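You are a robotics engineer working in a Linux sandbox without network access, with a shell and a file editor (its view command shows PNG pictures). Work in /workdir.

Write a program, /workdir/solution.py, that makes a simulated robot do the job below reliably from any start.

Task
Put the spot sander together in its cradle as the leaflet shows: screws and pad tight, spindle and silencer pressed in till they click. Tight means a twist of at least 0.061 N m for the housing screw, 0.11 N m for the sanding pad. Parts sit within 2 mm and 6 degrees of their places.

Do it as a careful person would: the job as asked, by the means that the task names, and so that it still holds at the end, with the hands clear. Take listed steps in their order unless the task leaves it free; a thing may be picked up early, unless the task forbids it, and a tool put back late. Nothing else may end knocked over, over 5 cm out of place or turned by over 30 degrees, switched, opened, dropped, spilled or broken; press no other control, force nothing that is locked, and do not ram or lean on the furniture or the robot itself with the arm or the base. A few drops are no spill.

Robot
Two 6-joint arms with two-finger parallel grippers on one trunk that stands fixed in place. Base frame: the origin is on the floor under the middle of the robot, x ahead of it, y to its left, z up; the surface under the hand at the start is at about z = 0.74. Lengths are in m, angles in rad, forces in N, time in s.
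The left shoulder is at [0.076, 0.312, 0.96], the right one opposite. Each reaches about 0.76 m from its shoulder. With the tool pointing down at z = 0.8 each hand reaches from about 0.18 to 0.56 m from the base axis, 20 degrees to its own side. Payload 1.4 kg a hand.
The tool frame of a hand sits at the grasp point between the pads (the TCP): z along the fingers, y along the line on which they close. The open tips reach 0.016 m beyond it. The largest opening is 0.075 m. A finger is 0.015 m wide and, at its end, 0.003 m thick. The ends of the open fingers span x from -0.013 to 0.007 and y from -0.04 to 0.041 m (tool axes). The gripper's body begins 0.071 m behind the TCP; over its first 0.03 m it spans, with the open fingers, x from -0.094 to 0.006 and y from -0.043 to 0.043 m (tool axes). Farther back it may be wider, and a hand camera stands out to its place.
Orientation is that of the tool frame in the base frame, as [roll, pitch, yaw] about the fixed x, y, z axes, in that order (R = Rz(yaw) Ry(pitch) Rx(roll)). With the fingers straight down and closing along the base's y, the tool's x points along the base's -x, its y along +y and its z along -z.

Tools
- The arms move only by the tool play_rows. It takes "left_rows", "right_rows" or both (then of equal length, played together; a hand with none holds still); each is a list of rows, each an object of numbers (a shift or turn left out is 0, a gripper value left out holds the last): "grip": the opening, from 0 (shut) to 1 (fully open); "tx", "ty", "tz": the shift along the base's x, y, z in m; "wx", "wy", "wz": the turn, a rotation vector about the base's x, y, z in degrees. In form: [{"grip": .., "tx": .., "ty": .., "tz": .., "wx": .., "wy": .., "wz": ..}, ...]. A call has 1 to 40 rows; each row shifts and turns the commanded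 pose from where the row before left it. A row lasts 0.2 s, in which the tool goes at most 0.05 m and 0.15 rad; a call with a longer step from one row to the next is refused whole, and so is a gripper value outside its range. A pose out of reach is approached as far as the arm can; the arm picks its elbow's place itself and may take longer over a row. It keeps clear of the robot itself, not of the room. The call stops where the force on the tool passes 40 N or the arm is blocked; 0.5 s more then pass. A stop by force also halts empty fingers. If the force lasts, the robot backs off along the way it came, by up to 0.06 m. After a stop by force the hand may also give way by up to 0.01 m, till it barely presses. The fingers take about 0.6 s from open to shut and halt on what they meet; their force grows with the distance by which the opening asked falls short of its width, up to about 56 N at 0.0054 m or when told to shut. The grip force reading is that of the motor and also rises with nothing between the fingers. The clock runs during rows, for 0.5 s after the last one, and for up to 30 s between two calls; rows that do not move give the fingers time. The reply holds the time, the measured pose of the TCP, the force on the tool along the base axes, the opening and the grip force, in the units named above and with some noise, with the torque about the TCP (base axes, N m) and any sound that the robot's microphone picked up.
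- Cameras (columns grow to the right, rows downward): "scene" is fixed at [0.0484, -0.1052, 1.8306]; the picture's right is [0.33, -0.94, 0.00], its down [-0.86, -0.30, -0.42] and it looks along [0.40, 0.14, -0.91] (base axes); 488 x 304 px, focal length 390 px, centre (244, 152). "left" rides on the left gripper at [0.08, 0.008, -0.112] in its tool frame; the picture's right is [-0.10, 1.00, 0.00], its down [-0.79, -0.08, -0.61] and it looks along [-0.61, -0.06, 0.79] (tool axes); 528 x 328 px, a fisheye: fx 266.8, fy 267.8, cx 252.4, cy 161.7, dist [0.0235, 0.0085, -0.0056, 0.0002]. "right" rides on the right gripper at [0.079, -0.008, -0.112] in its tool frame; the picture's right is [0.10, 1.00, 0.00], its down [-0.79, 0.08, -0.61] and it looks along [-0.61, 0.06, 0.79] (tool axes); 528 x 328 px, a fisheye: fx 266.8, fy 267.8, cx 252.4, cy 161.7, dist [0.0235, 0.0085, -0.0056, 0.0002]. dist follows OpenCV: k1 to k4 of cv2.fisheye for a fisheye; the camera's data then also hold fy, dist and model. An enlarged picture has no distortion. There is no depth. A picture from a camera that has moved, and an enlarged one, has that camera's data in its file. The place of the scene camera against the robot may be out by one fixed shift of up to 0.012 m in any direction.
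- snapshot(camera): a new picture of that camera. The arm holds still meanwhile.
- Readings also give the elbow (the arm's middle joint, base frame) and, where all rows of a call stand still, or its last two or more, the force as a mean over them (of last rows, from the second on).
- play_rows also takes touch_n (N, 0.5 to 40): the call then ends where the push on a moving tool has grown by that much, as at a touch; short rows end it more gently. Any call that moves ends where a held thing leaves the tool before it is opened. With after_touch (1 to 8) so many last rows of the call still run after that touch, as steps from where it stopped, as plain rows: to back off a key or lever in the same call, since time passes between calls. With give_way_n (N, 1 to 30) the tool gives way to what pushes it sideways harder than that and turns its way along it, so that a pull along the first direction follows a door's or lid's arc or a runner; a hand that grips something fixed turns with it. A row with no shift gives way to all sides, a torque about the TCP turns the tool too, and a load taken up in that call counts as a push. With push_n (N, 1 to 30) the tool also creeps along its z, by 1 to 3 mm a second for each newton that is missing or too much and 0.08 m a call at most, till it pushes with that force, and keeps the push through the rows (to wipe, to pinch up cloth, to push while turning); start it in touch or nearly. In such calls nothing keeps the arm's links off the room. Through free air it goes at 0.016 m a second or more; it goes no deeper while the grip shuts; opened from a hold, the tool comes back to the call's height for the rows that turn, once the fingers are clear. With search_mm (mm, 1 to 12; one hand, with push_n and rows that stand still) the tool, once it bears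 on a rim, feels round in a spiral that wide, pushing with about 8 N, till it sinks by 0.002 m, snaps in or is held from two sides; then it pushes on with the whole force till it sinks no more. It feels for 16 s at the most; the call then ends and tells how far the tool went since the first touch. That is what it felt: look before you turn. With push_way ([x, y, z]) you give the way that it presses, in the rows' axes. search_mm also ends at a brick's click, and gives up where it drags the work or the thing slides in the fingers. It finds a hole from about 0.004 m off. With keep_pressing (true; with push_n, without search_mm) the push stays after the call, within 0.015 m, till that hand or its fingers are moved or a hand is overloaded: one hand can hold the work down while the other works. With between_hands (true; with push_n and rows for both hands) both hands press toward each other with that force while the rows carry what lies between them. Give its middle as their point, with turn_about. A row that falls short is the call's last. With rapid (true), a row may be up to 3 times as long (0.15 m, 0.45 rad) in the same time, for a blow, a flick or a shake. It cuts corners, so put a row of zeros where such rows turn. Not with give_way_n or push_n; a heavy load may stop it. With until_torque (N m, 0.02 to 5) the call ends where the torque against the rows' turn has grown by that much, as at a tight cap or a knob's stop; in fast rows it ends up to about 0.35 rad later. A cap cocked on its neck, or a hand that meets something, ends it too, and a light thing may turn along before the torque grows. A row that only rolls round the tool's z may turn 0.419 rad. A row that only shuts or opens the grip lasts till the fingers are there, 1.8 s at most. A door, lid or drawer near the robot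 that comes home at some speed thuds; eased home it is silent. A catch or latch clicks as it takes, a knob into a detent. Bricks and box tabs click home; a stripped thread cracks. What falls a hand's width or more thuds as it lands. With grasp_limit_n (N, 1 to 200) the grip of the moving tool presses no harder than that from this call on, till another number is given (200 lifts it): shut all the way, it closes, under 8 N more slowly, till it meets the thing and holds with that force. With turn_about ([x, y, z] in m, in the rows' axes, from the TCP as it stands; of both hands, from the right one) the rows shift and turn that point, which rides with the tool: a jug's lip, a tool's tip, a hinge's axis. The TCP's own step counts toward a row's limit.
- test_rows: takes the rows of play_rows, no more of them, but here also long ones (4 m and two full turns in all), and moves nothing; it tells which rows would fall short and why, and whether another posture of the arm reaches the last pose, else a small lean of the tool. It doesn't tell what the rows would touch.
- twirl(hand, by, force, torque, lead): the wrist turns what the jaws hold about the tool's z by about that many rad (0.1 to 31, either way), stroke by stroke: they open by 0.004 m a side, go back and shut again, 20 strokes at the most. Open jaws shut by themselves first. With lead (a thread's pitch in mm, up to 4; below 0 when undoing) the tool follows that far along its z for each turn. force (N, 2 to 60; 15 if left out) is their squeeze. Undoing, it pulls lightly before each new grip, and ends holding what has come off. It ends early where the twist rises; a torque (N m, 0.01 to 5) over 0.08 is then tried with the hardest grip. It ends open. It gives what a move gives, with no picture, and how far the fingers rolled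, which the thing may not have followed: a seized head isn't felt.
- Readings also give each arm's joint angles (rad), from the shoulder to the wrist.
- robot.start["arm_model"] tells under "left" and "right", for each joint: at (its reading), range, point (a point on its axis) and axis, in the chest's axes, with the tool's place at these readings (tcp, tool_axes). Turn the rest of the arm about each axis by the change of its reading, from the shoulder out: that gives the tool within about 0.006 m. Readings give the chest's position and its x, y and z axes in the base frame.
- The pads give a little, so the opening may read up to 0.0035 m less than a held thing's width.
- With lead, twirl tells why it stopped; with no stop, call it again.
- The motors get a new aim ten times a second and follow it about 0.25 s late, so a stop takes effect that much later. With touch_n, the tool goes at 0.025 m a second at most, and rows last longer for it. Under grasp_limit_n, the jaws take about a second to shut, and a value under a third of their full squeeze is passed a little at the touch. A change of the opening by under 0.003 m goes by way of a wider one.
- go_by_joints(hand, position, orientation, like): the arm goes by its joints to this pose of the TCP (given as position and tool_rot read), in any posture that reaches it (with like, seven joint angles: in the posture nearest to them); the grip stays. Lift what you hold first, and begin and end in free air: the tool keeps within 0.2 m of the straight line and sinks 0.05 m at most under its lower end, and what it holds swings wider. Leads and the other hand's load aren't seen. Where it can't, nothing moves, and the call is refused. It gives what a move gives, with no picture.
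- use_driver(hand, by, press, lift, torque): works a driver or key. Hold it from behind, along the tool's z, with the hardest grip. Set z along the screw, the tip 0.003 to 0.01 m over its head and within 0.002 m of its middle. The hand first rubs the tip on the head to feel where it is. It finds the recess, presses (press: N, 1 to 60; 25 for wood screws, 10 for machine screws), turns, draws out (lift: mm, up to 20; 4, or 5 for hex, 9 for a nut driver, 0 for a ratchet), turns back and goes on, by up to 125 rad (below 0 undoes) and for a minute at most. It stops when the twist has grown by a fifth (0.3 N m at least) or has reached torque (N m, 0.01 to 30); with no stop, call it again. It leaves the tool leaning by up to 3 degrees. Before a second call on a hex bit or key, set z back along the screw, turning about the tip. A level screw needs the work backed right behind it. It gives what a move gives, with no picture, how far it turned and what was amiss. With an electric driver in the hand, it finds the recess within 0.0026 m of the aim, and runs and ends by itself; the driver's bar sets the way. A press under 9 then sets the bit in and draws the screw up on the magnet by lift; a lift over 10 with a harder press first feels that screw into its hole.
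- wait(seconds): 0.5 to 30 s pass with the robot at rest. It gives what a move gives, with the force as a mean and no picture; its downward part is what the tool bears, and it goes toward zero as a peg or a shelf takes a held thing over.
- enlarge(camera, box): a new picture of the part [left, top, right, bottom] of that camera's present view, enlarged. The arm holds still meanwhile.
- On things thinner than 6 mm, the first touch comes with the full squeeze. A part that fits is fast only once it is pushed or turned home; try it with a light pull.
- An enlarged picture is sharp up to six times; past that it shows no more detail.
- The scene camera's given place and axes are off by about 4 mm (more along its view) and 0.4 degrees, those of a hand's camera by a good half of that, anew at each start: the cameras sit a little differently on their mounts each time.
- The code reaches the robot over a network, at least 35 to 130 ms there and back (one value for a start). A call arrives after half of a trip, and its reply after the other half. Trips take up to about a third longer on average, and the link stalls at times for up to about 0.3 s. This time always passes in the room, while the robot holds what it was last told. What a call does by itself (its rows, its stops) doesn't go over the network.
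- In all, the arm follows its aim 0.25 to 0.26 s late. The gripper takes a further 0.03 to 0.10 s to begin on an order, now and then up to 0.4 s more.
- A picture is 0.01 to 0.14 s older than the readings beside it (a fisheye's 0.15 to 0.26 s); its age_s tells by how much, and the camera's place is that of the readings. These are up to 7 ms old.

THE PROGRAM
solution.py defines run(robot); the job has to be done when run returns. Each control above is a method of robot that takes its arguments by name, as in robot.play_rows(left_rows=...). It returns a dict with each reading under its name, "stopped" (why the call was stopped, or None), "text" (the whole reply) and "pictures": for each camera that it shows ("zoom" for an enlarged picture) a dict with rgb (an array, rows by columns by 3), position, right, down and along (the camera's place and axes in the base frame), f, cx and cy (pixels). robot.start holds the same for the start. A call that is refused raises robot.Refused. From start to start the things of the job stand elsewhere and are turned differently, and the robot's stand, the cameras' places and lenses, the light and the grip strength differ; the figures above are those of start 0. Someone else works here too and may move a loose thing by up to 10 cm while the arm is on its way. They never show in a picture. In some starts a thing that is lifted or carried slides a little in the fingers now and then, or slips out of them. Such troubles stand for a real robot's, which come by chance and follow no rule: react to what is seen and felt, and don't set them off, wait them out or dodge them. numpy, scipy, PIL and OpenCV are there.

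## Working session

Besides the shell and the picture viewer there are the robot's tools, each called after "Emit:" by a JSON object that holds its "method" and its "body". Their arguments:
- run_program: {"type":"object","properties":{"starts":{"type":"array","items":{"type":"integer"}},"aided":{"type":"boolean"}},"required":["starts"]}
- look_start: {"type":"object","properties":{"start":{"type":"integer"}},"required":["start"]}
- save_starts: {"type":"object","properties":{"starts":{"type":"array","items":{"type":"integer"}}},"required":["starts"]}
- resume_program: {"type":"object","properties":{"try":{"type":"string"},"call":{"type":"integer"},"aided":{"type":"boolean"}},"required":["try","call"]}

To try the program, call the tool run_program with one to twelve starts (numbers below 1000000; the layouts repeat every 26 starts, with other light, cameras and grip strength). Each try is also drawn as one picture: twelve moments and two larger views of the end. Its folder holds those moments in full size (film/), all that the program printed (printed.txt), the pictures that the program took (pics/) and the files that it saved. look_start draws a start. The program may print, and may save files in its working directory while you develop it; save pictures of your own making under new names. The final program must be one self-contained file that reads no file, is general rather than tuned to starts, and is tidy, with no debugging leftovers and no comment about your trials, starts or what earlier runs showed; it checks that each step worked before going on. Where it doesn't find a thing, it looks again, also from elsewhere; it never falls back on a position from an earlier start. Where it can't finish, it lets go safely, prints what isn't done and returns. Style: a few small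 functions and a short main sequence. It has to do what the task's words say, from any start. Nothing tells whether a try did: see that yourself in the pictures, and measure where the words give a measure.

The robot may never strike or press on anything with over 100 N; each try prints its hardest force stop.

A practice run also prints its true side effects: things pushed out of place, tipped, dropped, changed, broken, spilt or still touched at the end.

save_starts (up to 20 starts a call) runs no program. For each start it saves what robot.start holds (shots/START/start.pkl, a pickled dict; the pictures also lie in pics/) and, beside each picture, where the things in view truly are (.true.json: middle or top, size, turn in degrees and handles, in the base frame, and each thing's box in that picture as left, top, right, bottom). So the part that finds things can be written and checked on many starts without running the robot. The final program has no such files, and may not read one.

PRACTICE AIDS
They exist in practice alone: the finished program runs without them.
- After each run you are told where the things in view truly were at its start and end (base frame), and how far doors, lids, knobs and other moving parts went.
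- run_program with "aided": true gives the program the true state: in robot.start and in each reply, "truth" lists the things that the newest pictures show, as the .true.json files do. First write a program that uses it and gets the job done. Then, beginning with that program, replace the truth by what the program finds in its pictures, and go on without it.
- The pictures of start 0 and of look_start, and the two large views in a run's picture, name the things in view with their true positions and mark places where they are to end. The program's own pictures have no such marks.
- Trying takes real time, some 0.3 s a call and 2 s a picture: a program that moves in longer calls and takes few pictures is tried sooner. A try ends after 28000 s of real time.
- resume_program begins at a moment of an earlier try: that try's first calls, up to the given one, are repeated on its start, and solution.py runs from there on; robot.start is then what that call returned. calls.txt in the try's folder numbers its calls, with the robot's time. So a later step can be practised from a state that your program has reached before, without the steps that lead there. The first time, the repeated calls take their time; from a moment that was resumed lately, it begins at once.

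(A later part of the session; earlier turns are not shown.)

```bash
cd /workdir; cat src/f_plan.py src/g_bench.py
```

```text
# ---------------------------------------------------------------- parts, and the ways to hold them

LEANS = np.arange(-30, 55, 6) * DEG
HEADINGS = np.arange(0, 360, 4) * DEG


Hold = namedtuple('Hold', 'width low force')
Seat = namedtuple('Seat', 'mate pose depth stop fast')
Rack = namedtuple('Rack', 'thing pose')


def hold(width, low, force=40):
    """A hold across a width, with the fingertips so far above the part's foot (mm), and its squeeze."""
    return Hold(width * MM, low * MM, force)


def seat(mate, pose, depth, stop=0, fast=None):
    """A pose on a mate. The part enters a depth above it and is let go a stop above it (mm); fast is what then holds it."""
    return Seat(mate, pose, depth * MM, stop * MM, fast)


def grasps_for(low, leans=LEANS, headings=HEADINGS, inset=0):
    """Tool poses in a part's frame, by lean and heading; the part's axis crosses the pads near their lowest corner."""
    def grasp(heading, lean):
        aside = 2.8 * MM * np.clip(lean / (25 * DEG), -1, 1)
        height = low + (5 * MM - abs(aside)) * abs(np.sin(lean))
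        return tool(height * UP, heading, lean) @ flat(-0.55 * MM - aside, 0, inset - 0.016)
    return np.array([[grasp(heading, lean) for heading in headings] for lean in leans])


class Thing:
    """Something on the bench. It has a place while it is loose, and sits on its mate once it is fitted."""

    def __init__(self, name, shape, period=360, place=None):
        self.name, self.shape, self.period, self.place, self.sits = name, shape, period * DEG, place, None
        self.group = [(shape, np.eye(4))]

    @property
    def T(self):
        return self.place

    goal = T


class Part(Thing):
    """A part of the sander. It looks the same after a turn by its period (0 if round); its weight is in N."""

    def __init__(self, name, shape, period, weight, hold, seat, play=(0.3, 0.5), rack=None, **ways):
        super().__init__(name, shape, period)
        self.weight, self.hold, self.seat, self.rack = weight, hold, seat, rack
        self.play = doubt((play[0], play[0], 0.1), (0.1, 0.1, play[1]))
        self.grasps = grasps_for(hold.low, **ways) if hold else None

    @property
    def T(self):
        if self.sits is not None:
            return self.seat.mate.T @ self.sits
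        return self.rack.thing.T @ self.rack.pose if self.rack else self.place

    @property
    def goal(self):
        mate = self.seat.mate
        return (mate.goal if mate.sits is None else mate.T) @ self.seat.pose

    def seats(self):
        """The poses on its mate that are as good as each other."""
        return np.array([self.seat.pose @ flat(yaw=a) for a in np.arange(0, 6.28, self.period or 4 * DEG)])

    def balls(self):
        """Balls that fill its round or boxed outline."""
        balls = []
        for s in self.shape.solids:
            r, z0, z1 = s[2:] if s.ndim == 1 else (self.shape.high[0], self.shape.low[2], self.shape.high[2])
            size = min(r, (z1 - z0) / 2, 4 * MM)
            for z in np.linspace(z0 + size, z1 - size, int((z1 - z0) / 0.008) + 1):
                for ring in {r - size, (r - size) / 2}:
                    balls += [(*polar(ring, a), z, size) for a in np.linspace(0, 360, int(ring / MM) + 1, endpoint=False)]
        return np.array(balls)


def clearance(poses, balls, obstacles, most=0.02, floor=-np.inf):
    """For each tool pose, how far the balls stay from the obstacles, up to `most`."""
    points, found = carry(poses, balls[:, :3]), np.full(len(poses), most)
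    low, high = points.min(1), points.max(1)
    for shape, T in obstacles:
        corners = carry(T, np.array(np.meshgrid(*zip(shape.low, shape.high))).reshape(3, -1).T)
        a, b = corners.min(0) - most, corners.max(0) + most
        if ((low < b + 0.04) & (high > a - 0.04)).all(1).any():
            i, j = np.nonzero(((points > a - balls[:, 3:]) & (points < b + balls[:, 3:])).all(2))
            np.minimum.at(found, i, shape.distance(carry(inv(T), points[i, j]), floor - T[2, 3]) - balls[j, 3])
    return found


def reach_ease(arm, tools, rise):
    """How easily the arm takes these tool poses, and the same a rise higher; minus infinity if it can't."""
    room = np.minimum(arm.slack(tools), arm.slack(shifted(tools, rise * UP)) + 0.02)
    q = arm.model.read_joints(tools)
    camera = carry(tools, [arm.lens[:3, 3]])[..., 0, 2]
    lean = np.arcsin(np.clip(-tools[..., 2, 0], -1, 1))
    ease = np.minimum(room, 0.35) / 0.35 - 0.5 * np.abs(lean - 12 * DEG) - 0.1 * np.abs(q[..., 5])
    return np.where((room > 0.06) & (camera > 0.028) & (np.abs(tools[..., 2, 1]) < 0.12), ease, -np.inf)


def hold_ease(arm, tools, width, rise, obstacles, floor=-np.inf):
    """reach_ease, counting also how much room the hand has there and on its way up."""
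    ease = reach_ease(arm, tools, rise)
    able = ease > -np.inf
    if able.any():
        room = np.min([clearance(shifted(tools[able], up * UP), hand_balls(w), obstacles, 7 * MM, floor)
                       for up, w in ((0, width), (0, width + OPENING), (0.015, width + OPENING), (0.035, width + OPENING))], 0)
        ease[able] += np.where(room > 0.3 * MM, 1.5 * np.sqrt(np.maximum(room, 0) / (7 * MM)) - 1.5, -np.inf)
    return ease


OPENING = 9 * MM


def any_turn(part, ease):
    """For each grasp, the best ease among the turns that leave the part looking the same."""
    steps = round(part.period / (2 * np.pi) * ease.shape[1]) or 1
    return np.max([np.roll(ease, k, 1) for k in range(0, ease.shape[1], steps)], 0)


def both(a, b):
    return np.minimum(a, b) + 0.2 * np.maximum(np.maximum(a, b), -9)


# ---------------------------------------------------------------- ways through the air

def raised(arm, T, height):
    """T lifted to that height, and drawn in toward the shoulder as far as the reach demands."""
    a = arm.bearing(T[:3, 3])
    poses = np.array([shifted(T, [-k * np.cos(a), -k * np.sin(a), height - T[2, 3]]) for k in np.arange(0, 0.2, 0.004)])
    room = arm.slack(poses)
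    return poses[np.argmax(np.minimum(room, 0.04))]


def climb(arm, T, height):
    return [raised(arm, T, z) for z in np.linspace(T[2, 3], height, max(int((height - T[2, 3]) / 0.02 + 1.9), 0))[1:]]


def route(arm, goal, balls, obstacles):
    """The lowest way to the goal that keeps clear: the poses of its climb, and those of its descent."""
    best = (-np.inf, [], [goal])
    for height in (0, 0.07, 0.1, 0.13, 0.16, 0.19, 0.23):
        up, down = climb(arm, arm.T, height), climb(arm, goal, height)[::-1] + [goal]
        q = joints(arm.hand, shifted(np.array([arm.T] + up + down), -arm.model.base))
        poses = shifted(np.array([T for a, b in zip(q, q[1:]) for T in sweep(arm.hand, a, b, 0.012)]), arm.model.base)
        poses = np.array([arm.T, *poses])
        room = clearance(poses, balls, obstacles)
        room = np.minimum(room, (carry(poses, balls[:, :3])[..., 2] - balls[:, 3]).min(1))
        gone = np.r_[0, np.cumsum(np.linalg.norm(np.diff(poses[:, :3, 3], axis=0), axis=1))]
        need = np.minimum(np.minimum(room[0] + 0.12 * gone, room[-1] + 0.12 * (gone[-1] - gone)) - 2.5 * MM, 0.015)
        best = max(best, ((room - need).min() - 0.002 * height, up, down), key=lambda way: way[0])
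        if (room >= need).all():
            return up, down
    return best[1:]


# ---------------------------------------------------------------- the bench with its parts, and both arms

def at(x, y, z, degrees=0):
    return flat(x * MM, y * MM, z * MM, degrees * DEG)


def level(T, z=0.0):
    return flat(*T[:2, 3], z, yaw_of(T))


class Bench:
    def __init__(self, robot, origin):
        self.robot = robot
        self.arms = [Arm(robot, hand, -origin) for hand in ('left', 'right')]
        self.cradle = Thing('cradle', CRADLE, place=np.eye(4))
        self.racks = vanes, screws, pads = [Thing(name, shape, place=at(*xy, 0)) for name, shape, xy in (
            ('vane rack', VANE_RACK, (60, 240)), ('screw rack', SCREW_RACK, (-25, -300)), ('pad rack', PAD_RACK, (80, -290)))]
        self.fixtures = [self.cradle, *self.racks, Thing('key', HEX_KEY, place=pads.T), Thing('leaflet', LEAFLET, place=np.eye(4)),
                         Thing('trunk', TRUNK, place=flat(*-origin[:2]))]
        self.head = head = Part('head', HEAD, 360, 0, None, seat(self.cradle, np.eye(4), 0), (0.5, 0.7))
        self.bronze = Part('bronze plate', BRONZE_PLATE, 360, 2, hold(56, 0.5), seat(head, at(0, 0, 38), 34))
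        self.rotor = Part('rotor', ROTOR, 72, 1, hold(32, 12), seat(self.bronze, at(0, 0, 6, -90), 2), (0.6, 4))
        self.cylinder = Part('cylinder', CYLINDER, 360, 2.4, hold(56, 8), seat(head, at(0, 0, 46), 26))
        self.slots = [at(*polar(12.9, a), 2, a) for a in range(0, 360, 72)]
        self.vanes = [Part('vane', VANE, 180, 0, hold(2.9, 11.5, 20), seat(self.rotor, slot, 20, 11), (1, 2),
                           Rack(vanes, at(0, y, 7)), headings=(0, np.pi)) for slot, y in zip(self.slots, VANE_PLACES)]
        self.grey = Part('grey plate', GREY_PLATE, 360, 1, hold(56, 0.5), seat(head, at(0, 0, 66), 6))
        self.bearings = [Part('bearing', BEARING, 0, 0.3, hold(28, 2.8), seat(head, at(0, 0, 35), 3)),
                         Part('bearing', BEARING, 0, 0.3, hold(28, 2.8), seat(self.grey, at(0, 0, 3), 5, 2))]
        self.housing = Part('housing', HOUSING, 360, 2.3, hold(36, 45, 50), seat(head, at(0, 0, 38), 36), (0.4, 1))
        self.screws = [Part('screw', SCREW, 0, 0.1, hold(8, 48.5), seat(self.housing, at(*hole, -6.2), 50, 5.2, 'thread'),
                            rack=Rack(screws, at(0, y, 9))) for hole, y in zip(SCREW_HOLES, SCREW_PLACES)]
        self.spindle = Part('spindle', SPINDLE, 0, 2, hold(40, 68, 50), seat(self.housing, at(0, 0, -6), 62, 4, 'click'),
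                            leans=np.arange(-30, 115, 6) * DEG, inset=5 * MM)
        self.silencer = Part('silencer', SILENCER, 0, 0.3, hold(13.9, 18), seat(head, at(*SILENCER_HOLE, 28.7), 8, 1.5, 'click'),
                             rack=Rack(screws, at(0, -2, 36)))
        self.pad = Part('pad', PAD, 0, 0.4, hold(62, 17), seat(self.spindle, at(0, 0, 65), 11, 8, 'thread'), rack=Rack(pads, at(0, 45, 36)))
        self.parts = [head, *self.bearings, self.bronze, self.rotor, self.cylinder, *self.vanes, self.grey, self.housing,
                      *self.screws, self.spindle, self.silencer, self.pad]
        head.sits = head.seat.pose

    def other(self, arm):
        return self.arms[arm is self.arms[0]]

    def obstacles(self, *left_out):
        left_out += tuple(arm.held for arm in self.arms)
        return [(t.shape, t.T) for t in self.fixtures + self.parts if t.T is not None and t not in left_out]

    def sander(self):
        """The cradle and what is fitted in it so far."""
        return [self.cradle] + [p for p in self.parts if p.sits is not None]

    def travel(self, arm, goal, width=None):
        balls = hand_balls(max(arm.width, width or 0))
        if arm.held:
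            own = arm.held.balls()
            balls = np.vstack([balls, np.c_[carry(arm.in_hand, own[:, :3]), own[:, 3]]])
        up, down = route(arm, goal, balls, self.obstacles() + self.other(arm).limbs())
        if arm.go(*up, *up[-1:], *down[:1], *down, width=width)['stopped']:
            raise Trouble(f"the {arm.hand} arm was stopped on its way")

    def park(self, arm):
        side = 1 if arm.hand == 'left' else -1
        T = tool(np.array([0.29, 0.35 * side, 0.94]) + arm.model.base, 0.2 * side, 10 * DEG)
        if np.linalg.norm(gap(arm.T, T)[:3]) > 0.03:
            self.travel(arm, T)

    def look(self, arm, p, radius, *subjects):
        """A view in which all but the subjects block the sight."""
        view = arm.look(p, radius)
        things = self.obstacles(*subjects) + self.other(arm).body()
        things += [(a.held.shape, a.T @ a.in_hand) for a in self.arms if a.held and a.held not in subjects]
        view.blockers += [(shape, T, 1.5 * MM) for shape, T in things]
        return view

    def viewpoint(self, arm, p, distance, offset=0.0, lean=10 * DEG):
        """The tool pose nearest to that lean from which the camera has p in sight, clear of the fingers."""
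        for lean in np.arange(lean, 60 * DEG, 4 * DEG):
            T = tool((0, 0, 0), arm.bearing(p) + offset, lean)
            T = shifted(T, p - carry(T @ arm.lens, [0, -distance * np.sin(12 * DEG), distance * np.cos(12 * DEG)]))
            while clearance(T[None], hand_balls(WIDEST), self.obstacles())[0] < 0.015 or T[2, 3] < 0.04:
                T = shifted(T, 0.01 * UP)
            if arm.slack(T) > 0.1:
                break
        return T

    def sight_on(self, arm, things, p, radius, reach, cov=np.zeros((6, 6))):
        """Corrects the arm by a look at things that stand together, the first of them at a place known to cov.
        Returns the view, placed where they show it to be."""
        base = things[0]
        view = self.look(arm, np.array(p), radius, *things)
        for reach in (reach, 2.5 * reach):
            found = search(view, [(t.shape, inv(base.T) @ t.T) for t in things], base.T, doubt(10, 3), reach, enough=0.65)
            if found.match > 0.5:
                break
        if found.match < 0.42:
            raise Trouble(f'the {base.name} is out of sight')
        seen_from = inv(found.T) @ view.T
        base.place = arm.learn(view, found, base.T, cov)
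        arm.pin(view, base.T @ seen_from)
        return view

    def sight(self, arm, p=(0, -0.005, 0.04), radius=0.075, reach=0.008):
        return self.sight_on(arm, self.sander(), p, radius, reach)

    def refit(self, view, part, among, cov, reach=0):
        """Measures in such a view how one of those things stands."""
        others = view.blockers
        view.blockers = others + [(t.shape, t.T, 0.3 * MM) for t in among if t is not part]
        found = search(view, part.group, part.T, cov, reach, enough=0.6) if reach else fit([view], part.group, part.T, cov, (6, 4, 3, 2))
        view.blockers = others
        return found

    def locate(self, arm, part, reach):
        """Finds a part in its rack, or a loose one within reach of where it was; tells whether it showed."""
        if part.rack:
            things = [part.rack.thing] + [p for p in self.parts if p.rack and p.rack.thing is part.rack.thing]
            top = carry(part.T, part.shape.high * UP * 0.7)
            view = self.sight_on(arm, things, top, 0.05, reach, doubt((2, 2, 0.1), (0.1, 0.1, 0.5)))
            found = self.refit(view, part, things, doubt((0.4, 0.4, 0.15), (0.5, 0.5, 1)))
            log('   in rack', found.match, fmt(gap(part.T, found.T)), fp(part.rack.thing.T))
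            if found.match > 0.4:
                part.rack = part.rack._replace(pose=inv(part.rack.thing.T) @ found.T)
            return found.match > 0.4
        view = self.look(arm, carry(part.T, part.shape.middle), part.shape.radius + reach + 0.004, part)
        found = search(view, part.group, part.T, doubt(10, (3, 3, 10)), reach + 0.002)
        if found.match < 0.55:
            return False
        rest = flat(*found.T[:2, 3], part.T[2, 3], yaw_of(found.T @ inv(part.T))) @ pose(R=part.T[:3, :3])
        part.place = arm.learn(view, found, rest, doubt((100, 100, 0.2), (0.2, 0.2, 90)))
        return True

    def seat_ease(self, arm, part, tools):
        """How easily the arm takes the part in with the tool at these poses, which are for the part fully home."""
        floor = part.goal[2, 3] + part.seat.stop + part.hold.low + 3 * MM
        return hold_ease(arm, shifted(tools, part.seat.stop * UP), part.hold.width, part.seat.depth - part.seat.stop + 0.012,
                         self.obstacles(part), floor)

    def goal_ease(self, arm, part):
        if part in self.vanes:
            return np.max([any_turn(part, self.seat_ease(arm, part, self.rotor.T @ slot @ part.grasps)) for slot in self.slots], 0)
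        return any_turn(part, self.seat_ease(arm, part, part.goal @ part.grasps))

    def pick_ease(self, arm, part):
        tools, obstacles = part.T @ part.grasps, self.obstacles(part)
        ease = hold_ease(arm, tools, part.hold.width, 0.03, obstacles)
        able = ease > -np.inf
        cameras = carry(shifted(tools[able], hover(part) * UP), [arm.lens[:3, 3]])[:, 0]
        top = carry(part.T, part.shape.middle) + UP * (part.shape.high[2] - part.shape.middle[2]) * part.T[2, 2]
        ease[able] -= 2 * hidden_from(top, cameras, [(shape, T, 0.4 * part.hold.width * (top[2] < 0.025)) for shape, T in obstacles])
        return ease


def hover(part):
    """How far over its grasp the hand stands to look at a part."""
    return (part.shape.high[2] - part.hold.low + 0.02) if part.T[2, 2] > 0.9 else 0.045
```

```bash
cd /workdir; cat src/h_hands.py src/i_steps.py; cat tools/dev.py tools/x7.py tools/mk.sh
```

```text
# ---------------------------------------------------------------- picking up and setting down

def best_grasp(bench, part, onward=True):
    """The arm and the grasp that suit where the part is, and onward also where it goes."""
    eases = [bench.pick_ease(arm, part) for arm in bench.arms]
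    if onward:
        eases = [both(ease, bench.goal_ease(arm, part)) if ease.max() > -np.inf else ease for arm, ease in zip(bench.arms, eases)]
    k, i, j = np.unravel_index(np.argmax(eases), np.shape(eases))
    return bench.arms[k], part.grasps[i, j], np.max(eases)


def pick(bench, arm, part, grasp):
    bench.park(bench.other(arm))
    bench.travel(arm, shifted(part.T @ grasp, hover(part) * UP), min(part.hold.width + OPENING + 0.003, WIDEST))
    before = part.T
    if not bench.locate(arm, part, 0.012):
        raise Trouble(f'the {part.name} is not where it was')
    log('   located', fmt(gap(before, part.T)))
    T = part.T @ grasp
    if np.linalg.norm(gap(arm.T, T)[:2]) > 2 * MM:
        arm.go(shifted(T, hover(part) * UP))
    arm.settle(T)
    arm.grip(0, grasp_limit_n=part.hold.force)
    if abs(arm.width - part.hold.width + 1.5 * MM) > 2.5 * MM:
        raise Trouble(f'the fingers missed the {part.name}')
    arm.held, arm.in_hand = part, squared(part, inv(arm.T) @ part.T)
    log('   width', arm.width * 1e3, 'in hand err', fmt(gap(inv(grasp), arm.in_hand)))
    rise = 0.015 + (part.rack.thing.shape.high[2] - part.T[2, 3] if part.rack else 0)
    part.rack = None
    arm.go(*climb(arm, arm.T, arm.T[2, 3] + rise), step=0.012)
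    before = arm.in_hand
    log('   held', see_held(bench, arm).match, fmt(gap(before, arm.in_hand)))


def squared(part, in_hand):
    """A part's pose in the tool frame once the pads have centred it and set it square."""
    R = rot(np.cross(in_hand[:3, 2], unit(in_hand[:3, 2] * [1, 0, 1]))) @ in_hand[:3, :3]
    if part.shape is VANE:
        R = rot(np.cross(R[:, 1], [0, np.sign(R[1, 1]), 0])) @ R
    grip = part.hold.low * UP
    return pose(carry(in_hand, grip) * [1, 0, 1] - R @ grip, R)


def see_held(bench, arm, view=None):
    """Measures how the part sits in the fingers. It may have slid down, or turned between the pads."""
    part, T = arm.held, arm.T @ arm.in_hand
    view = view or bench.look(arm, carry(T, part.shape.middle), part.shape.radius + 0.008, part)
    closing, axis = arm.T[:3, 1], T[:3, 2]
    cov = doubt((0.3, 0.3, 1.5), 0.4)
    cov[3:, 3:] += (1.5 * DEG) ** 2 * (np.outer(closing, closing) + np.outer(axis, axis) * (part.shape is not VANE))
    to_foot = np.eye(6)
    to_foot[:3, 3:] = np.cross(axis * part.hold.low, np.eye(3)).T
    found = search(view, part.group, T, to_foot @ cov @ to_foot.T, 0.004, enough=0.6)
    if found.match > 0.45:
        arm.in_hand = inv(arm.T) @ found.T
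    return found


def let_go(bench, arm):
    """Opens the fingers a little and draws them up, clear of the part."""
    part = arm.held
    arm.held = None
    arm.grip(min(part.hold.width + 0.006, WIDEST))
    arm.go(*climb(arm, arm.T, arm.T[2, 3] + hover(part) + 0.01), step=0.01)


def better_place(bench, arm):
    """A free place on the table for the held part, from where a hand can take it on to its seat."""
    part, obstacles = arm.held, bench.obstacles()
    own = pose(part.place[2, 3] * UP, part.place[:3, :3])
    own = shifted(own, -carry(own, part.shape.middle) * [1, 1, 0])
    spots = np.array([flat(x, y) for x in np.arange(-0.19, 0.13, 0.02) for y in np.arange(-0.4, 0.41, 0.02)])
    ring = np.array([(*polar(part.shape.radius * k, a), 0.01, 0) for a in range(0, 360, 30) for k in (0.5, 1)])
    room = clearance(spots, ring, obstacles, 0.035)
    chosen = []
    for k in np.argsort(-room + 0.02 * np.abs(spots[:, 1, 3])):
        if room[k] > 0.012 and all(np.linalg.norm(spots[k, :2, 3] - T[:2, 3]) > 0.045 for T in chosen):
            chosen.append(spots[k])
    places = np.array([T @ flat(yaw=a * DEG) @ own for T in chosen[:24] for a in range(0, 360, 12)])
    ease = hold_ease(arm, places @ inv(arm.in_hand), part.hold.width, 0.03, obstacles)
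    places, ease = places[ease > -np.inf], ease[ease > -np.inf]
    if not len(places):
        return part.place
    onward = np.full(len(places), -9.0)
    for other in bench.arms:
        goal = bench.goal_ease(other, part)
        if goal.max() > -np.inf:
            able = goal > goal.max() - 0.8
            onward = np.maximum(onward, both(reach_ease(other, places[:, None] @ part.grasps[able], 0.03), goal[able]).max(1))
    best = []
    for k in np.argsort(-both(ease, onward))[:30:3]:
        part.place = places[k]
        best.append((both(ease[k], max(best_grasp(bench, part)[2], -9)), k))
        if best[-1][0] > 0.6:
            break
    log('   better place', best, fp(places[max(best)[1]]))
    return places[max(best)[1]]


def set_down(bench, arm, place):
    part = arm.held
    T = place @ inv(arm.in_hand)
    bench.travel(arm, shifted(T, 0.02 * UP))
    arm.go(shifted(T, -0.005 * UP), step=0.004)
    part.place = shifted(place, (arm.T[:3, 3] - T[:3, 3]) * [1, 1, 0])
    let_go(bench, arm)


def fetch(bench, part):
    """Takes a part with a hold that suits its seat, if need be by way of another place; returns the arm."""
    for relays in range(4):
        arm, grasp, ease = best_grasp(bench, part)
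        log('#####', part.name, arm.hand, 'ease', ease, 'lean', lean_of(grasp))
        direct = ease > (0 if relays == 0 and not part.rack else -9)
        if not direct:
            arm, grasp, ease = best_grasp(bench, part, onward=False)
        if ease == -np.inf:
            break
        pick(bench, arm, part, grasp)
        if direct:
            return arm
        set_down(bench, arm, better_place(bench, arm))
    raise Trouble(f'no hand can take the {part.name} to its seat')


# ---------------------------------------------------------------- putting a part in

def choose_seat(bench, arm, poses):
    """Of the poses on its mate that are as good as each other, gives the held part the one that suits the hold."""
    part = arm.held
    ease = bench.seat_ease(arm, part, part.seat.mate.T @ poses @ inv(arm.in_hand))
    part.seat = part.seat._replace(pose=poses[ease.argmax()])
    return ease.max()


def see_both(bench, arm):
    """Looks at the held part and at its mate in one picture; returns the nudge that would take the part home."""
    part, mate = arm.held, arm.held.seat.mate
    T = arm.T @ arm.in_hand
    low, high = np.array([*part.goal[:2, 3] * 0.7, max(part.goal[2, 3] - 0.03, 0.02)]), carry(T, part.shape.high * UP)
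    view = bench.sight(arm, (low + high) / 2, max(0.058, np.linalg.norm(high - low) * 0.55))
    found = bench.refit(view, mate, bench.sander(), mate.play)
    if found.match > 0.4:
        mate.sits = level(inv(mate.seat.mate.T) @ found.T, mate.sits[2, 3])
    view.blockers = [b for b in view.blockers if b[0] is not part.shape] + [(t.shape, t.T, 0.3 * MM) for t in bench.sander()]
    see_held(bench, arm, view)
    return gap(arm.T @ arm.in_hand, part.goal)


def outward(arm):
    """The level directions away from the shoulder and across."""
    a = arm.model.true_joints(arm.q)[0]
    return np.array([[np.cos(a), np.sin(a), 0], [-np.sin(a), np.cos(a), 0]])


def over_seat(arm, height, inward=0.0):
    """The tool's pose with the held part that high over its goal."""
    return shifted(arm.held.goal, height * UP - inward * outward(arm)[0]) @ inv(arm.in_hand)


def align(bench, arm, height, inward, fine):
    """Brings the held part over its seat, and leaves in the arm's lead what it took to get it there."""
    for k in range(6):
        aims = arm.drop(over_seat(arm, height, inward), fine)
        arm.move(aims, 0.02)
        see_both(bench, arm)
        T = over_seat(arm, height, inward)
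        miss = gap(arm.T @ arm.in_hand, T @ arm.in_hand)
        out, across = outward(arm) @ miss[:3]
        log('   miss out %.2f across %.2f z %.1f' % (out / MM, across / MM, miss[2] / MM), miss[3:] / DEG, fine, (arm.lead * 1e3).round())
        share = 0.6 if fine else 0.9
        fine = abs(arm.change_for(T)[0]) < 0.005
        done = fine and abs(across) < 0.35 * MM and abs(out) < 1.2 * MM and abs(miss[2]) < 2.5 * MM and np.abs(miss[3:]).max() < 1.7 * DEG
        change = arm.change_for(T, fine) * share * ([0, 1, 1, 1, 0, 0] if done else 1)
        arm.lead += aims[-1] + change - arm.aim_for(T)
        if done:
            break


def feel_in(bench, arm, tries=6):
    """Lowers the held part until it has entered its seat. Pressed on a rim it slides outward, so it starts a little inward."""
    depth = arm.held.seat.depth
    for k in range(tries):
        align(bench, arm, depth + 5 * MM, 0.8 * MM, k > 0)
        arm.go(*[over_seat(arm, depth - down * MM, 0.8 * MM) for down in range(-4, 6)])
        for size in (0.03, 0):
            miss = see_both(bench, arm)
            log('   down', size, 'out %.2f across %.2f' % tuple(outward(arm) @ miss[:3] / MM), 'in by %.1f' % ((depth + miss[2]) / MM), miss[3:] / DEG)
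            if -miss[2] < depth - min(1.8 * MM, depth / 2):
                return
            if size:
                arm.wiggle(size)
    raise Trouble(f'the {arm.held.name} does not go in')


def slide_home(bench, arm):
    """Lowers a part that has entered its seat to where it is let go."""
    stop = arm.held.seat.stop
    for extra in (2.5 * MM, 5 * MM, 8 * MM):
        arm.go(over_seat(arm, stop - extra), step=0.004)
        for size in (0.025, 0):
            miss = see_both(bench, arm)
            log('   home', size, 'out %.2f across %.2f' % tuple(outward(arm) @ miss[:3] / MM), 'height %.1f' % (-miss[2] / MM), miss[3:] / DEG)
            if -miss[2] < stop + 1.2 * MM:
                return
            if size:
                arm.wiggle(size)
    raise Trouble(f'the {arm.held.name} sticks')


def check_seat(bench, arm, part):
    """Looks at a part that has been let go in its seat; returns the nudge from its goal to where it is."""
    view = bench.sight(arm, (carry(part.T, part.shape.high * UP) + [0, 0, 0.03]) / 2, 0.07)
    found = bench.refit(view, part, bench.sander(), doubt((0.5, 0.5, 3), (2, 2, 4)), 0.004)
    log('   result', found.match, found.count, fmt(gap(part.goal, found.T)))
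    return found.match, gap(part.goal, found.T), found.T


def click_home(bench, arm):
    """Presses the held part down, ever harder, until it clicks."""
    q = arm.aim_for(over_seat(arm, 0))
    for force in range(3, 34, 3):
        if 'snap' in arm.heard or 'click' in arm.heard:
            arm.move([q], 0.015)
            log('   clicked', fmt(see_both(bench, arm)))
            return
        arm.move([q + arm.strain(q, -force * UP)] * 2, 0.008)
        log('   force', force, fmt(gap(arm.held.goal, arm.T @ arm.in_hand)))
    arm.move([q], 0.015)
    raise Trouble(f'the {arm.held.name} does not click')


def put_in(bench, arm):
    part, lead = arm.held, arm.lead.copy()
    poses = np.array([slot @ flat(yaw=a) for slot in bench.slots for a in (0, np.pi)]) if part in bench.vanes else part.seats()
    ease = choose_seat(bench, arm, poses)
    log('   seat ease', ease, 'heading', head_of(over_seat(arm, 0)), 'lean', lean_of(over_seat(arm, 0)))
    bench.travel(arm, over_seat(arm, part.seat.depth + 0.014))
    see_both(bench, arm)
    arm.heard = ''
    feel_in(bench, arm)
    slide_home(bench, arm)
    if part in bench.vanes:
        turn_rotor(bench, arm)
    if part.seat.fast == 'click':
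        click_home(bench, arm)
    part.sits = shifted(part.seat.pose, part.seat.stop * (part.seat.fast == 'thread') * UP)
    let_go(bench, arm)
    arm.lead = lead
    match, off, T = check_seat(bench, arm, part)
    if match > 0.45:
        part.sits = level(inv(part.seat.mate.T) @ T, part.seat.pose[2, 3] + (off[2] if part.seat.fast else 0))


# ---------------------------------------------------------------- vanes, presses and threads

def turned(T, about, angle):
    """T turned about the upright through a point."""
    return flat(*about[:2], yaw=angle) @ flat(*-about[:2]) @ T


def turn_rotor(bench, arm):
    """With a vane half in its slot, turns the rotor so that another slot is within reach, or last to its own place."""
    vane, rotor = arm.held, bench.rotor
    bench.slots = [slot for slot in bench.slots if np.linalg.norm(gap(slot, vane.seat.pose)[:3]) > 5 * MM]
    axis, off = rotor.T[:3, 3], yaw_of(rotor.T) - yaw_of(rotor.goal)

    def worth(turn):
        poses = [rotor.T @ slot @ flat(yaw=a) for slot in bench.slots for a in (0, np.pi)]
        ease = bench.seat_ease(arm, vane, turned(np.array([vane.goal, *poses]), axis, turn) @ inv(arm.in_hand))
        onward = ease[1:].max() if poses else -9 * abs(wrap(off + turn, rotor.period))
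        return min(ease[0], 0.2) + min(onward, 0.2) - 0.3 * abs(turn)
    target = off + max(-wrap(off, 36 * DEG) + np.array([-36, 0, 36]) * DEG, key=worth)
    for _ in range(4):
        turn = wrap(target - yaw_of(rotor.T) + yaw_of(rotor.goal))
        log('   rotor off', wrap(yaw_of(rotor.T) - yaw_of(rotor.goal)) / DEG, 'turn', turn / DEG, fp(rotor.T))
        if abs(turn) < (5 if bench.slots else 2) * DEG:
            return
        T = over_seat(arm, vane.seat.stop)
        arm.go(*[turned(T, axis, a) for a in np.linspace(0, turn + 5 * DEG * np.sign(turn), 10)], turned(T, axis, turn))
        rotor.sits = rotor.sits @ flat(yaw=turn)
        log('   after turn', fmt(see_both(bench, arm)))


def longest_stroke(bench, part):
    """The arm that can turn a part farthest at one hold, and the tool's poses for that in the part's frame, clockwise."""
    best = []
    for arm in bench.arms:
        tools = part.goal @ part.grasps
        able = hold_ease(arm, tools, part.hold.width, part.seat.stop + 0.012, bench.obstacles(part), part.goal[2, 3] + part.hold.low + 3 * MM) > -0.6
        for row, grasps in zip(able, part.grasps):
            for first in np.nonzero(row & ~np.roll(row, 1))[0]:
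                count = np.argmin(np.roll(row, -first))
                best.append((count, arm, np.roll(grasps, -first, 0)[:count][::-1]))
    return max(best, key=lambda way: way[0])[1:]


def screw_in(bench, part, force, strokes, plan=()):
    arm, stroke = longest_stroke(bench, part)
    log('   stroke', arm.hand, len(stroke) * 4, 'lean', lean_of(stroke[0]), 'from', head_of(part.goal @ stroke[0]))
    bench.park(bench.other(arm))
    width = min(part.hold.width + 0.008, WIDEST)
    bench.travel(arm, shifted(part.T @ stroke[0], 0.015 * UP), width)
    plan, options, last = list(plan), {}, 1
    for k in range(strokes):
        height = part.T[2, 3] - part.goal[2, 3]
        if k % 3 == 0 or height < 1.5 * MM:
            match, off, T = check_seat(bench, arm, part)
            truths(bench, part.name, 'spindle')
            if match > 0.45:
                part.sits = level(inv(part.seat.mate.T) @ T, part.seat.pose[2, 3] + off[2])
            height = part.T[2, 3] - part.goal[2, 3]
            if height < 0.9 * MM or options or (k > 5 and last - height < 0.05 * MM):
                if not plan:
                    break
                force, torque = plan.pop(0)
                options = dict(until_torque=torque)
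            last = height
        poses = shifted(level(part.T, part.T[2, 3]), max(1.9 * MM - height, 0) * UP) @ stroke
        arm.settle(poses[0], 2 * MM, 2 * MM, 2)
        miss = gap(poses[0], arm.T)
        arm.grip(0, grasp_limit_n=force)
        held = arm.width
        reply = arm.go(*shifted(poses[[*range(0, len(poses) - 1, 1 if options else 2), -1]], -0.003 * (height > 3 * MM) * UP), **options)
        r2 = arm.play([arm.aim] * 4) if options else reply
        log('   stroke', k, force, options, fmt(miss), 'w %.1f' % (held * 1e3), 'end', fmt(gap(poses[-1], arm.T)), np.array(reply[arm.hand + '_ft_torque']),
            np.array(r2[arm.hand + '_ft_torque']))
        arm.grip(width)
        done = np.argmin([np.linalg.norm(gap(T, arm.T)[3:]) for T in poses])
        arm.play([forward(arm.hand, arm.aim_for(T)) for T in shifted(poses[[*range(done, 0, -4), 0]], 0.012 * UP)], rapid=True)


# ---- development only
import pickle,time,os,base64,zlib,traceback
np.set_printoptions(precision=2,suppress=True,linewidth=200)
DATA=[];I4=np.eye(4);VERBOSE=False
LOG=open('log.txt','w');T0=time.time()
class Rec:
    n=0;truth={};last=None;t=0
    def __init__(s,r): s.r=r;s.start=r.start;s.Refused=r.Refused;s.see(r.start)
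    def see(s,r):
        if r.get('truth'): Rec.truth=r['truth']
        Rec.t=r.get('time_s',Rec.t)
    def __getattr__(s,k):
        f=getattr(s.r,k)
        def g(**kw):
            r=f(**kw);Rec.n+=1;s.see(r);Rec.last=r
            t=r.get('text','')
            odd=[l for l in t.split('\n') if l and not l.startswith(('stops so far','time_s','left_','right_','left joints allow','right joints allow','chest','truth','{','['))]
            if k not in('enlarge','snapshot') and odd: log('  !',' | '.join(odd)[:420])
            return r
        return g
def log(*a): LOG.write(f'{Rec.n} '+' '.join(str(round(float(x),2)) if isinstance(x,(float,np.floating)) else str(x) for x in a)+'\n');LOG.flush()
def fmt(d): return '['+' '.join('%.1f'%x for x in np.r_[d[:3]/MM,d[3:]/DEG])+']'
def fp(T): return fmt(gap(I4,T))
def draw(view,items,name):
    im=view.rgb.copy()
    for group,T in items:
        s=view.edges(group,T)
        if len(s)<1: continue
        uv,n,sg=view.project(s,T);o,c=view.nearest_edges(uv,n,sg,2)
        for p,oo in zip(uv,o): cv2.circle(im,(int(p[0]*16),int(p[1]*16)),12,(0,255,0) if abs(oo)<1 else (255,0,255),-1,cv2.LINE_AA,4)
    cv2.putText(im,f'{Rec.n} {name}',(3,14),0,.5,(255,255,0),1)
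    cv2.imwrite(f'o{Rec.n:04d}_{name}.jpg',im[...,::-1],[1,88])
_search=search
def search(view,group,T,*a,**k):
    f=_search(view,group,T,*a,**k)
    name=next((n for n,v in globals().items() if v is group[0][0]),'fingers')
    draw(view,[(group,f.T)],name)
    if f.match<.6 or VERBOSE: log('   see',name,f.match,f.count,fmt(gap(T,f.T)))
    return f
def origin(robot):
    o=max((x['centre'] for x in robot.start['truth'] if x['name']=='housing screw'),key=lambda c:c[1])
    return np.array([o[0]+.025,o[1]+.2,.74])
def from_truth(b,C,tr):
    k=0;nm={'bronze end plate':b.bronze,'slotted rotor':b.rotor,'motor cylinder':b.cylinder,'grey end plate':b.grey,'motor housing':b.housing}
    for x in tr:
        p=np.array(x['centre'])-C
        if x['name'] in nm: nm[x['name']].place=flat(p[0],p[1],0,(x['yaw']+(0 if 'rotor' in x['name'] else 90))*DEG)
        if x['name']=='ball bearing': b.bearings[k].place=flat(p[0],p[1]);k+=1
        if x['name']=='sander spindle': b.spindle.place=flat(*p,(x['yaw']+90)*DEG)@pose(R=rot((0,76.2*DEG,0)))@flat(0,0,-.038)
def truths(b,*names):
    for x in Rec.truth:
        p=(np.array(x['centre'])-b.C)*1e3
        if np.hypot(*p[:2])<80 and any(n in x['name'] for n in names): log('   TRUE',x['name'],p.round(),x['yaw'],x['tilt'])
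def save(b,name):
    st=dict(C=b.C,n=Rec.n,arms=[{**{k:v for k,v in a.__dict__.items() if k not in('robot','model','held')},'model':a.model.__dict__,'held':b.parts.index(a.held) if a.held else None} for a in b.arms],slots=b.slots,racks=[r.place for r in b.racks],parts=[dict(place=p.place,sits=p.sits,pose=p.seat.pose,rack=p.rack and p.rack.pose) for p in b.parts])
    pickle.dump(st,open(f's_{Rec.n:04d}_{name}.pkl','wb'));log('== saved',name,'real',round(time.time()-T0),'sim',Rec.t)
class Blank:
    pass
def restore(robot):
    st=pickle.loads(zlib.decompress(base64.b64decode(STATE)));init=Arm.__init__
    def bare(s,robot,hand,base): s.robot=robot;s.model=Calibration(hand,base)
    Arm.__init__=bare;b=Bench(robot,st['C']);Arm.__init__=init;b.C=st['C'];Rec.n=st['n']
    for a,d in zip(b.arms,st['arms']):
        a.model.__dict__.update(d.pop('model'));a.__dict__.update(d)
        if a.held is not None: a.held=b.parts[a.held]
    for p,d in zip(b.parts,st['parts']): p.place,p.sits,p.seat=d['place'],d['sits'],p.seat._replace(pose=d['pose']);p.rack=None if d['rack'] is None else p.rack._replace(pose=d['rack'])
    for r,T in zip(b.racks,st['racks']): r.place=T
    b.slots=st['slots']
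    return b
def setup(robot):
    C=origin(robot);b=Bench(robot,C);b.C=C;from_truth(b,C,robot.start['truth'])
    for a in b.arms:
        b.park(a);a.find_fingers()
    for a in b.arms:
        for k,(psi,lean,d) in enumerate(((0,15,.28),(-35,20,.22),(35,20,.22))):
            b.travel(a,b.viewpoint(a,np.array([0,0,.03]),d,psi*DEG,lean*DEG));b.sight(a,(0,-.005,.04),.13 if k==0 else .09,.06 if k==0 else .03)
        b.park(a)
    return b
def lean_of(T): return np.arcsin(-T[2,0])/DEG
def head_of(T): return np.arctan2(-T[0,1],T[1,1])/DEG
def start_no(robot): return int(os.getcwd().split('start')[-1].split('_')[0])
def do(b,part):
    put_in(b,fetch(b,part));truths(b,part.name);save(b,part.name.split()[0])
def guarded(f):
    def run(robot):
        robot=Rec(robot)
        try: f(robot)
        except Exception: log(traceback.format_exc()[-900:])
        log('END real',round(time.time()-T0),'cpu',round(time.process_time()),'sim',Rec.t);pickle.dump(DATA,open('data.pkl','wb'))
    return run
def shots(b,a,p,r,d,tag):
    for psi,lean in((0,8),(-50,20),(50,20)):
        b.travel(a,b.viewpoint(a,np.array(p),d,psi*DEG,lean*DEG));v=a.look(np.array(p),r);DATA.append((tag,dict(rgb=v.rgb,f=v.f,cx=v.centre[0]+.5,cy=v.centre[1]+.5),v.T,v.blockers[0][1]@inv(fingers(a.width)[0][1]),a.width))
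@guarded
def run(robot):
    st=start_no(robot);b=setup(robot);save(b,'setup')
    if st==0:
        L,R=b.arms
        shots(b,L,(.06,.24,.015),.095,.22,'vanes');b.park(L)
        shots(b,R,(-.025,-.29,.04),.13,.27,'screws');shots(b,R,(-.025,-.302,.05),.03,.15,'silencer');shots(b,R,(.08,-.28,.04),.11,.24,'pads');shots(b,R,(.08,-.245,.05),.05,.15,'pad')
        shots(b,R,carry(b.spindle.T,b.spindle.shape.middle),.052,.17,'spindle');DATA.append(b.spindle.T)
        do(b,b.silencer);do(b,b.housing)
    if st in(1,4):
        do(b,b.housing);s=b.screws[1 if st==1 else 0];do(b,s);screw_in(b,s,20,30,[(45,.08),(45,.12),(45,.12),(45,.2),(56,.3),(56,1),(56,1)])
    if st in(8,9,10):
        for p in(b.bronze,b.rotor,b.cylinder,*b.vanes): do(b,p)
    if st in(3,6,19):
        for p in(b.bearings[0],b.bronze,b.rotor,b.cylinder,b.grey,b.bearings[1],b.housing,b.spindle,b.pad): do(b,p)
        screw_in(b,b.pad,8,6)
#!/bin/bash
cd /workdir; cat src/[a-y]_*.py tools/dev.py "$@" > solution.py; python3 -c "compile(open('solution.py').read(),'s','exec')"
```

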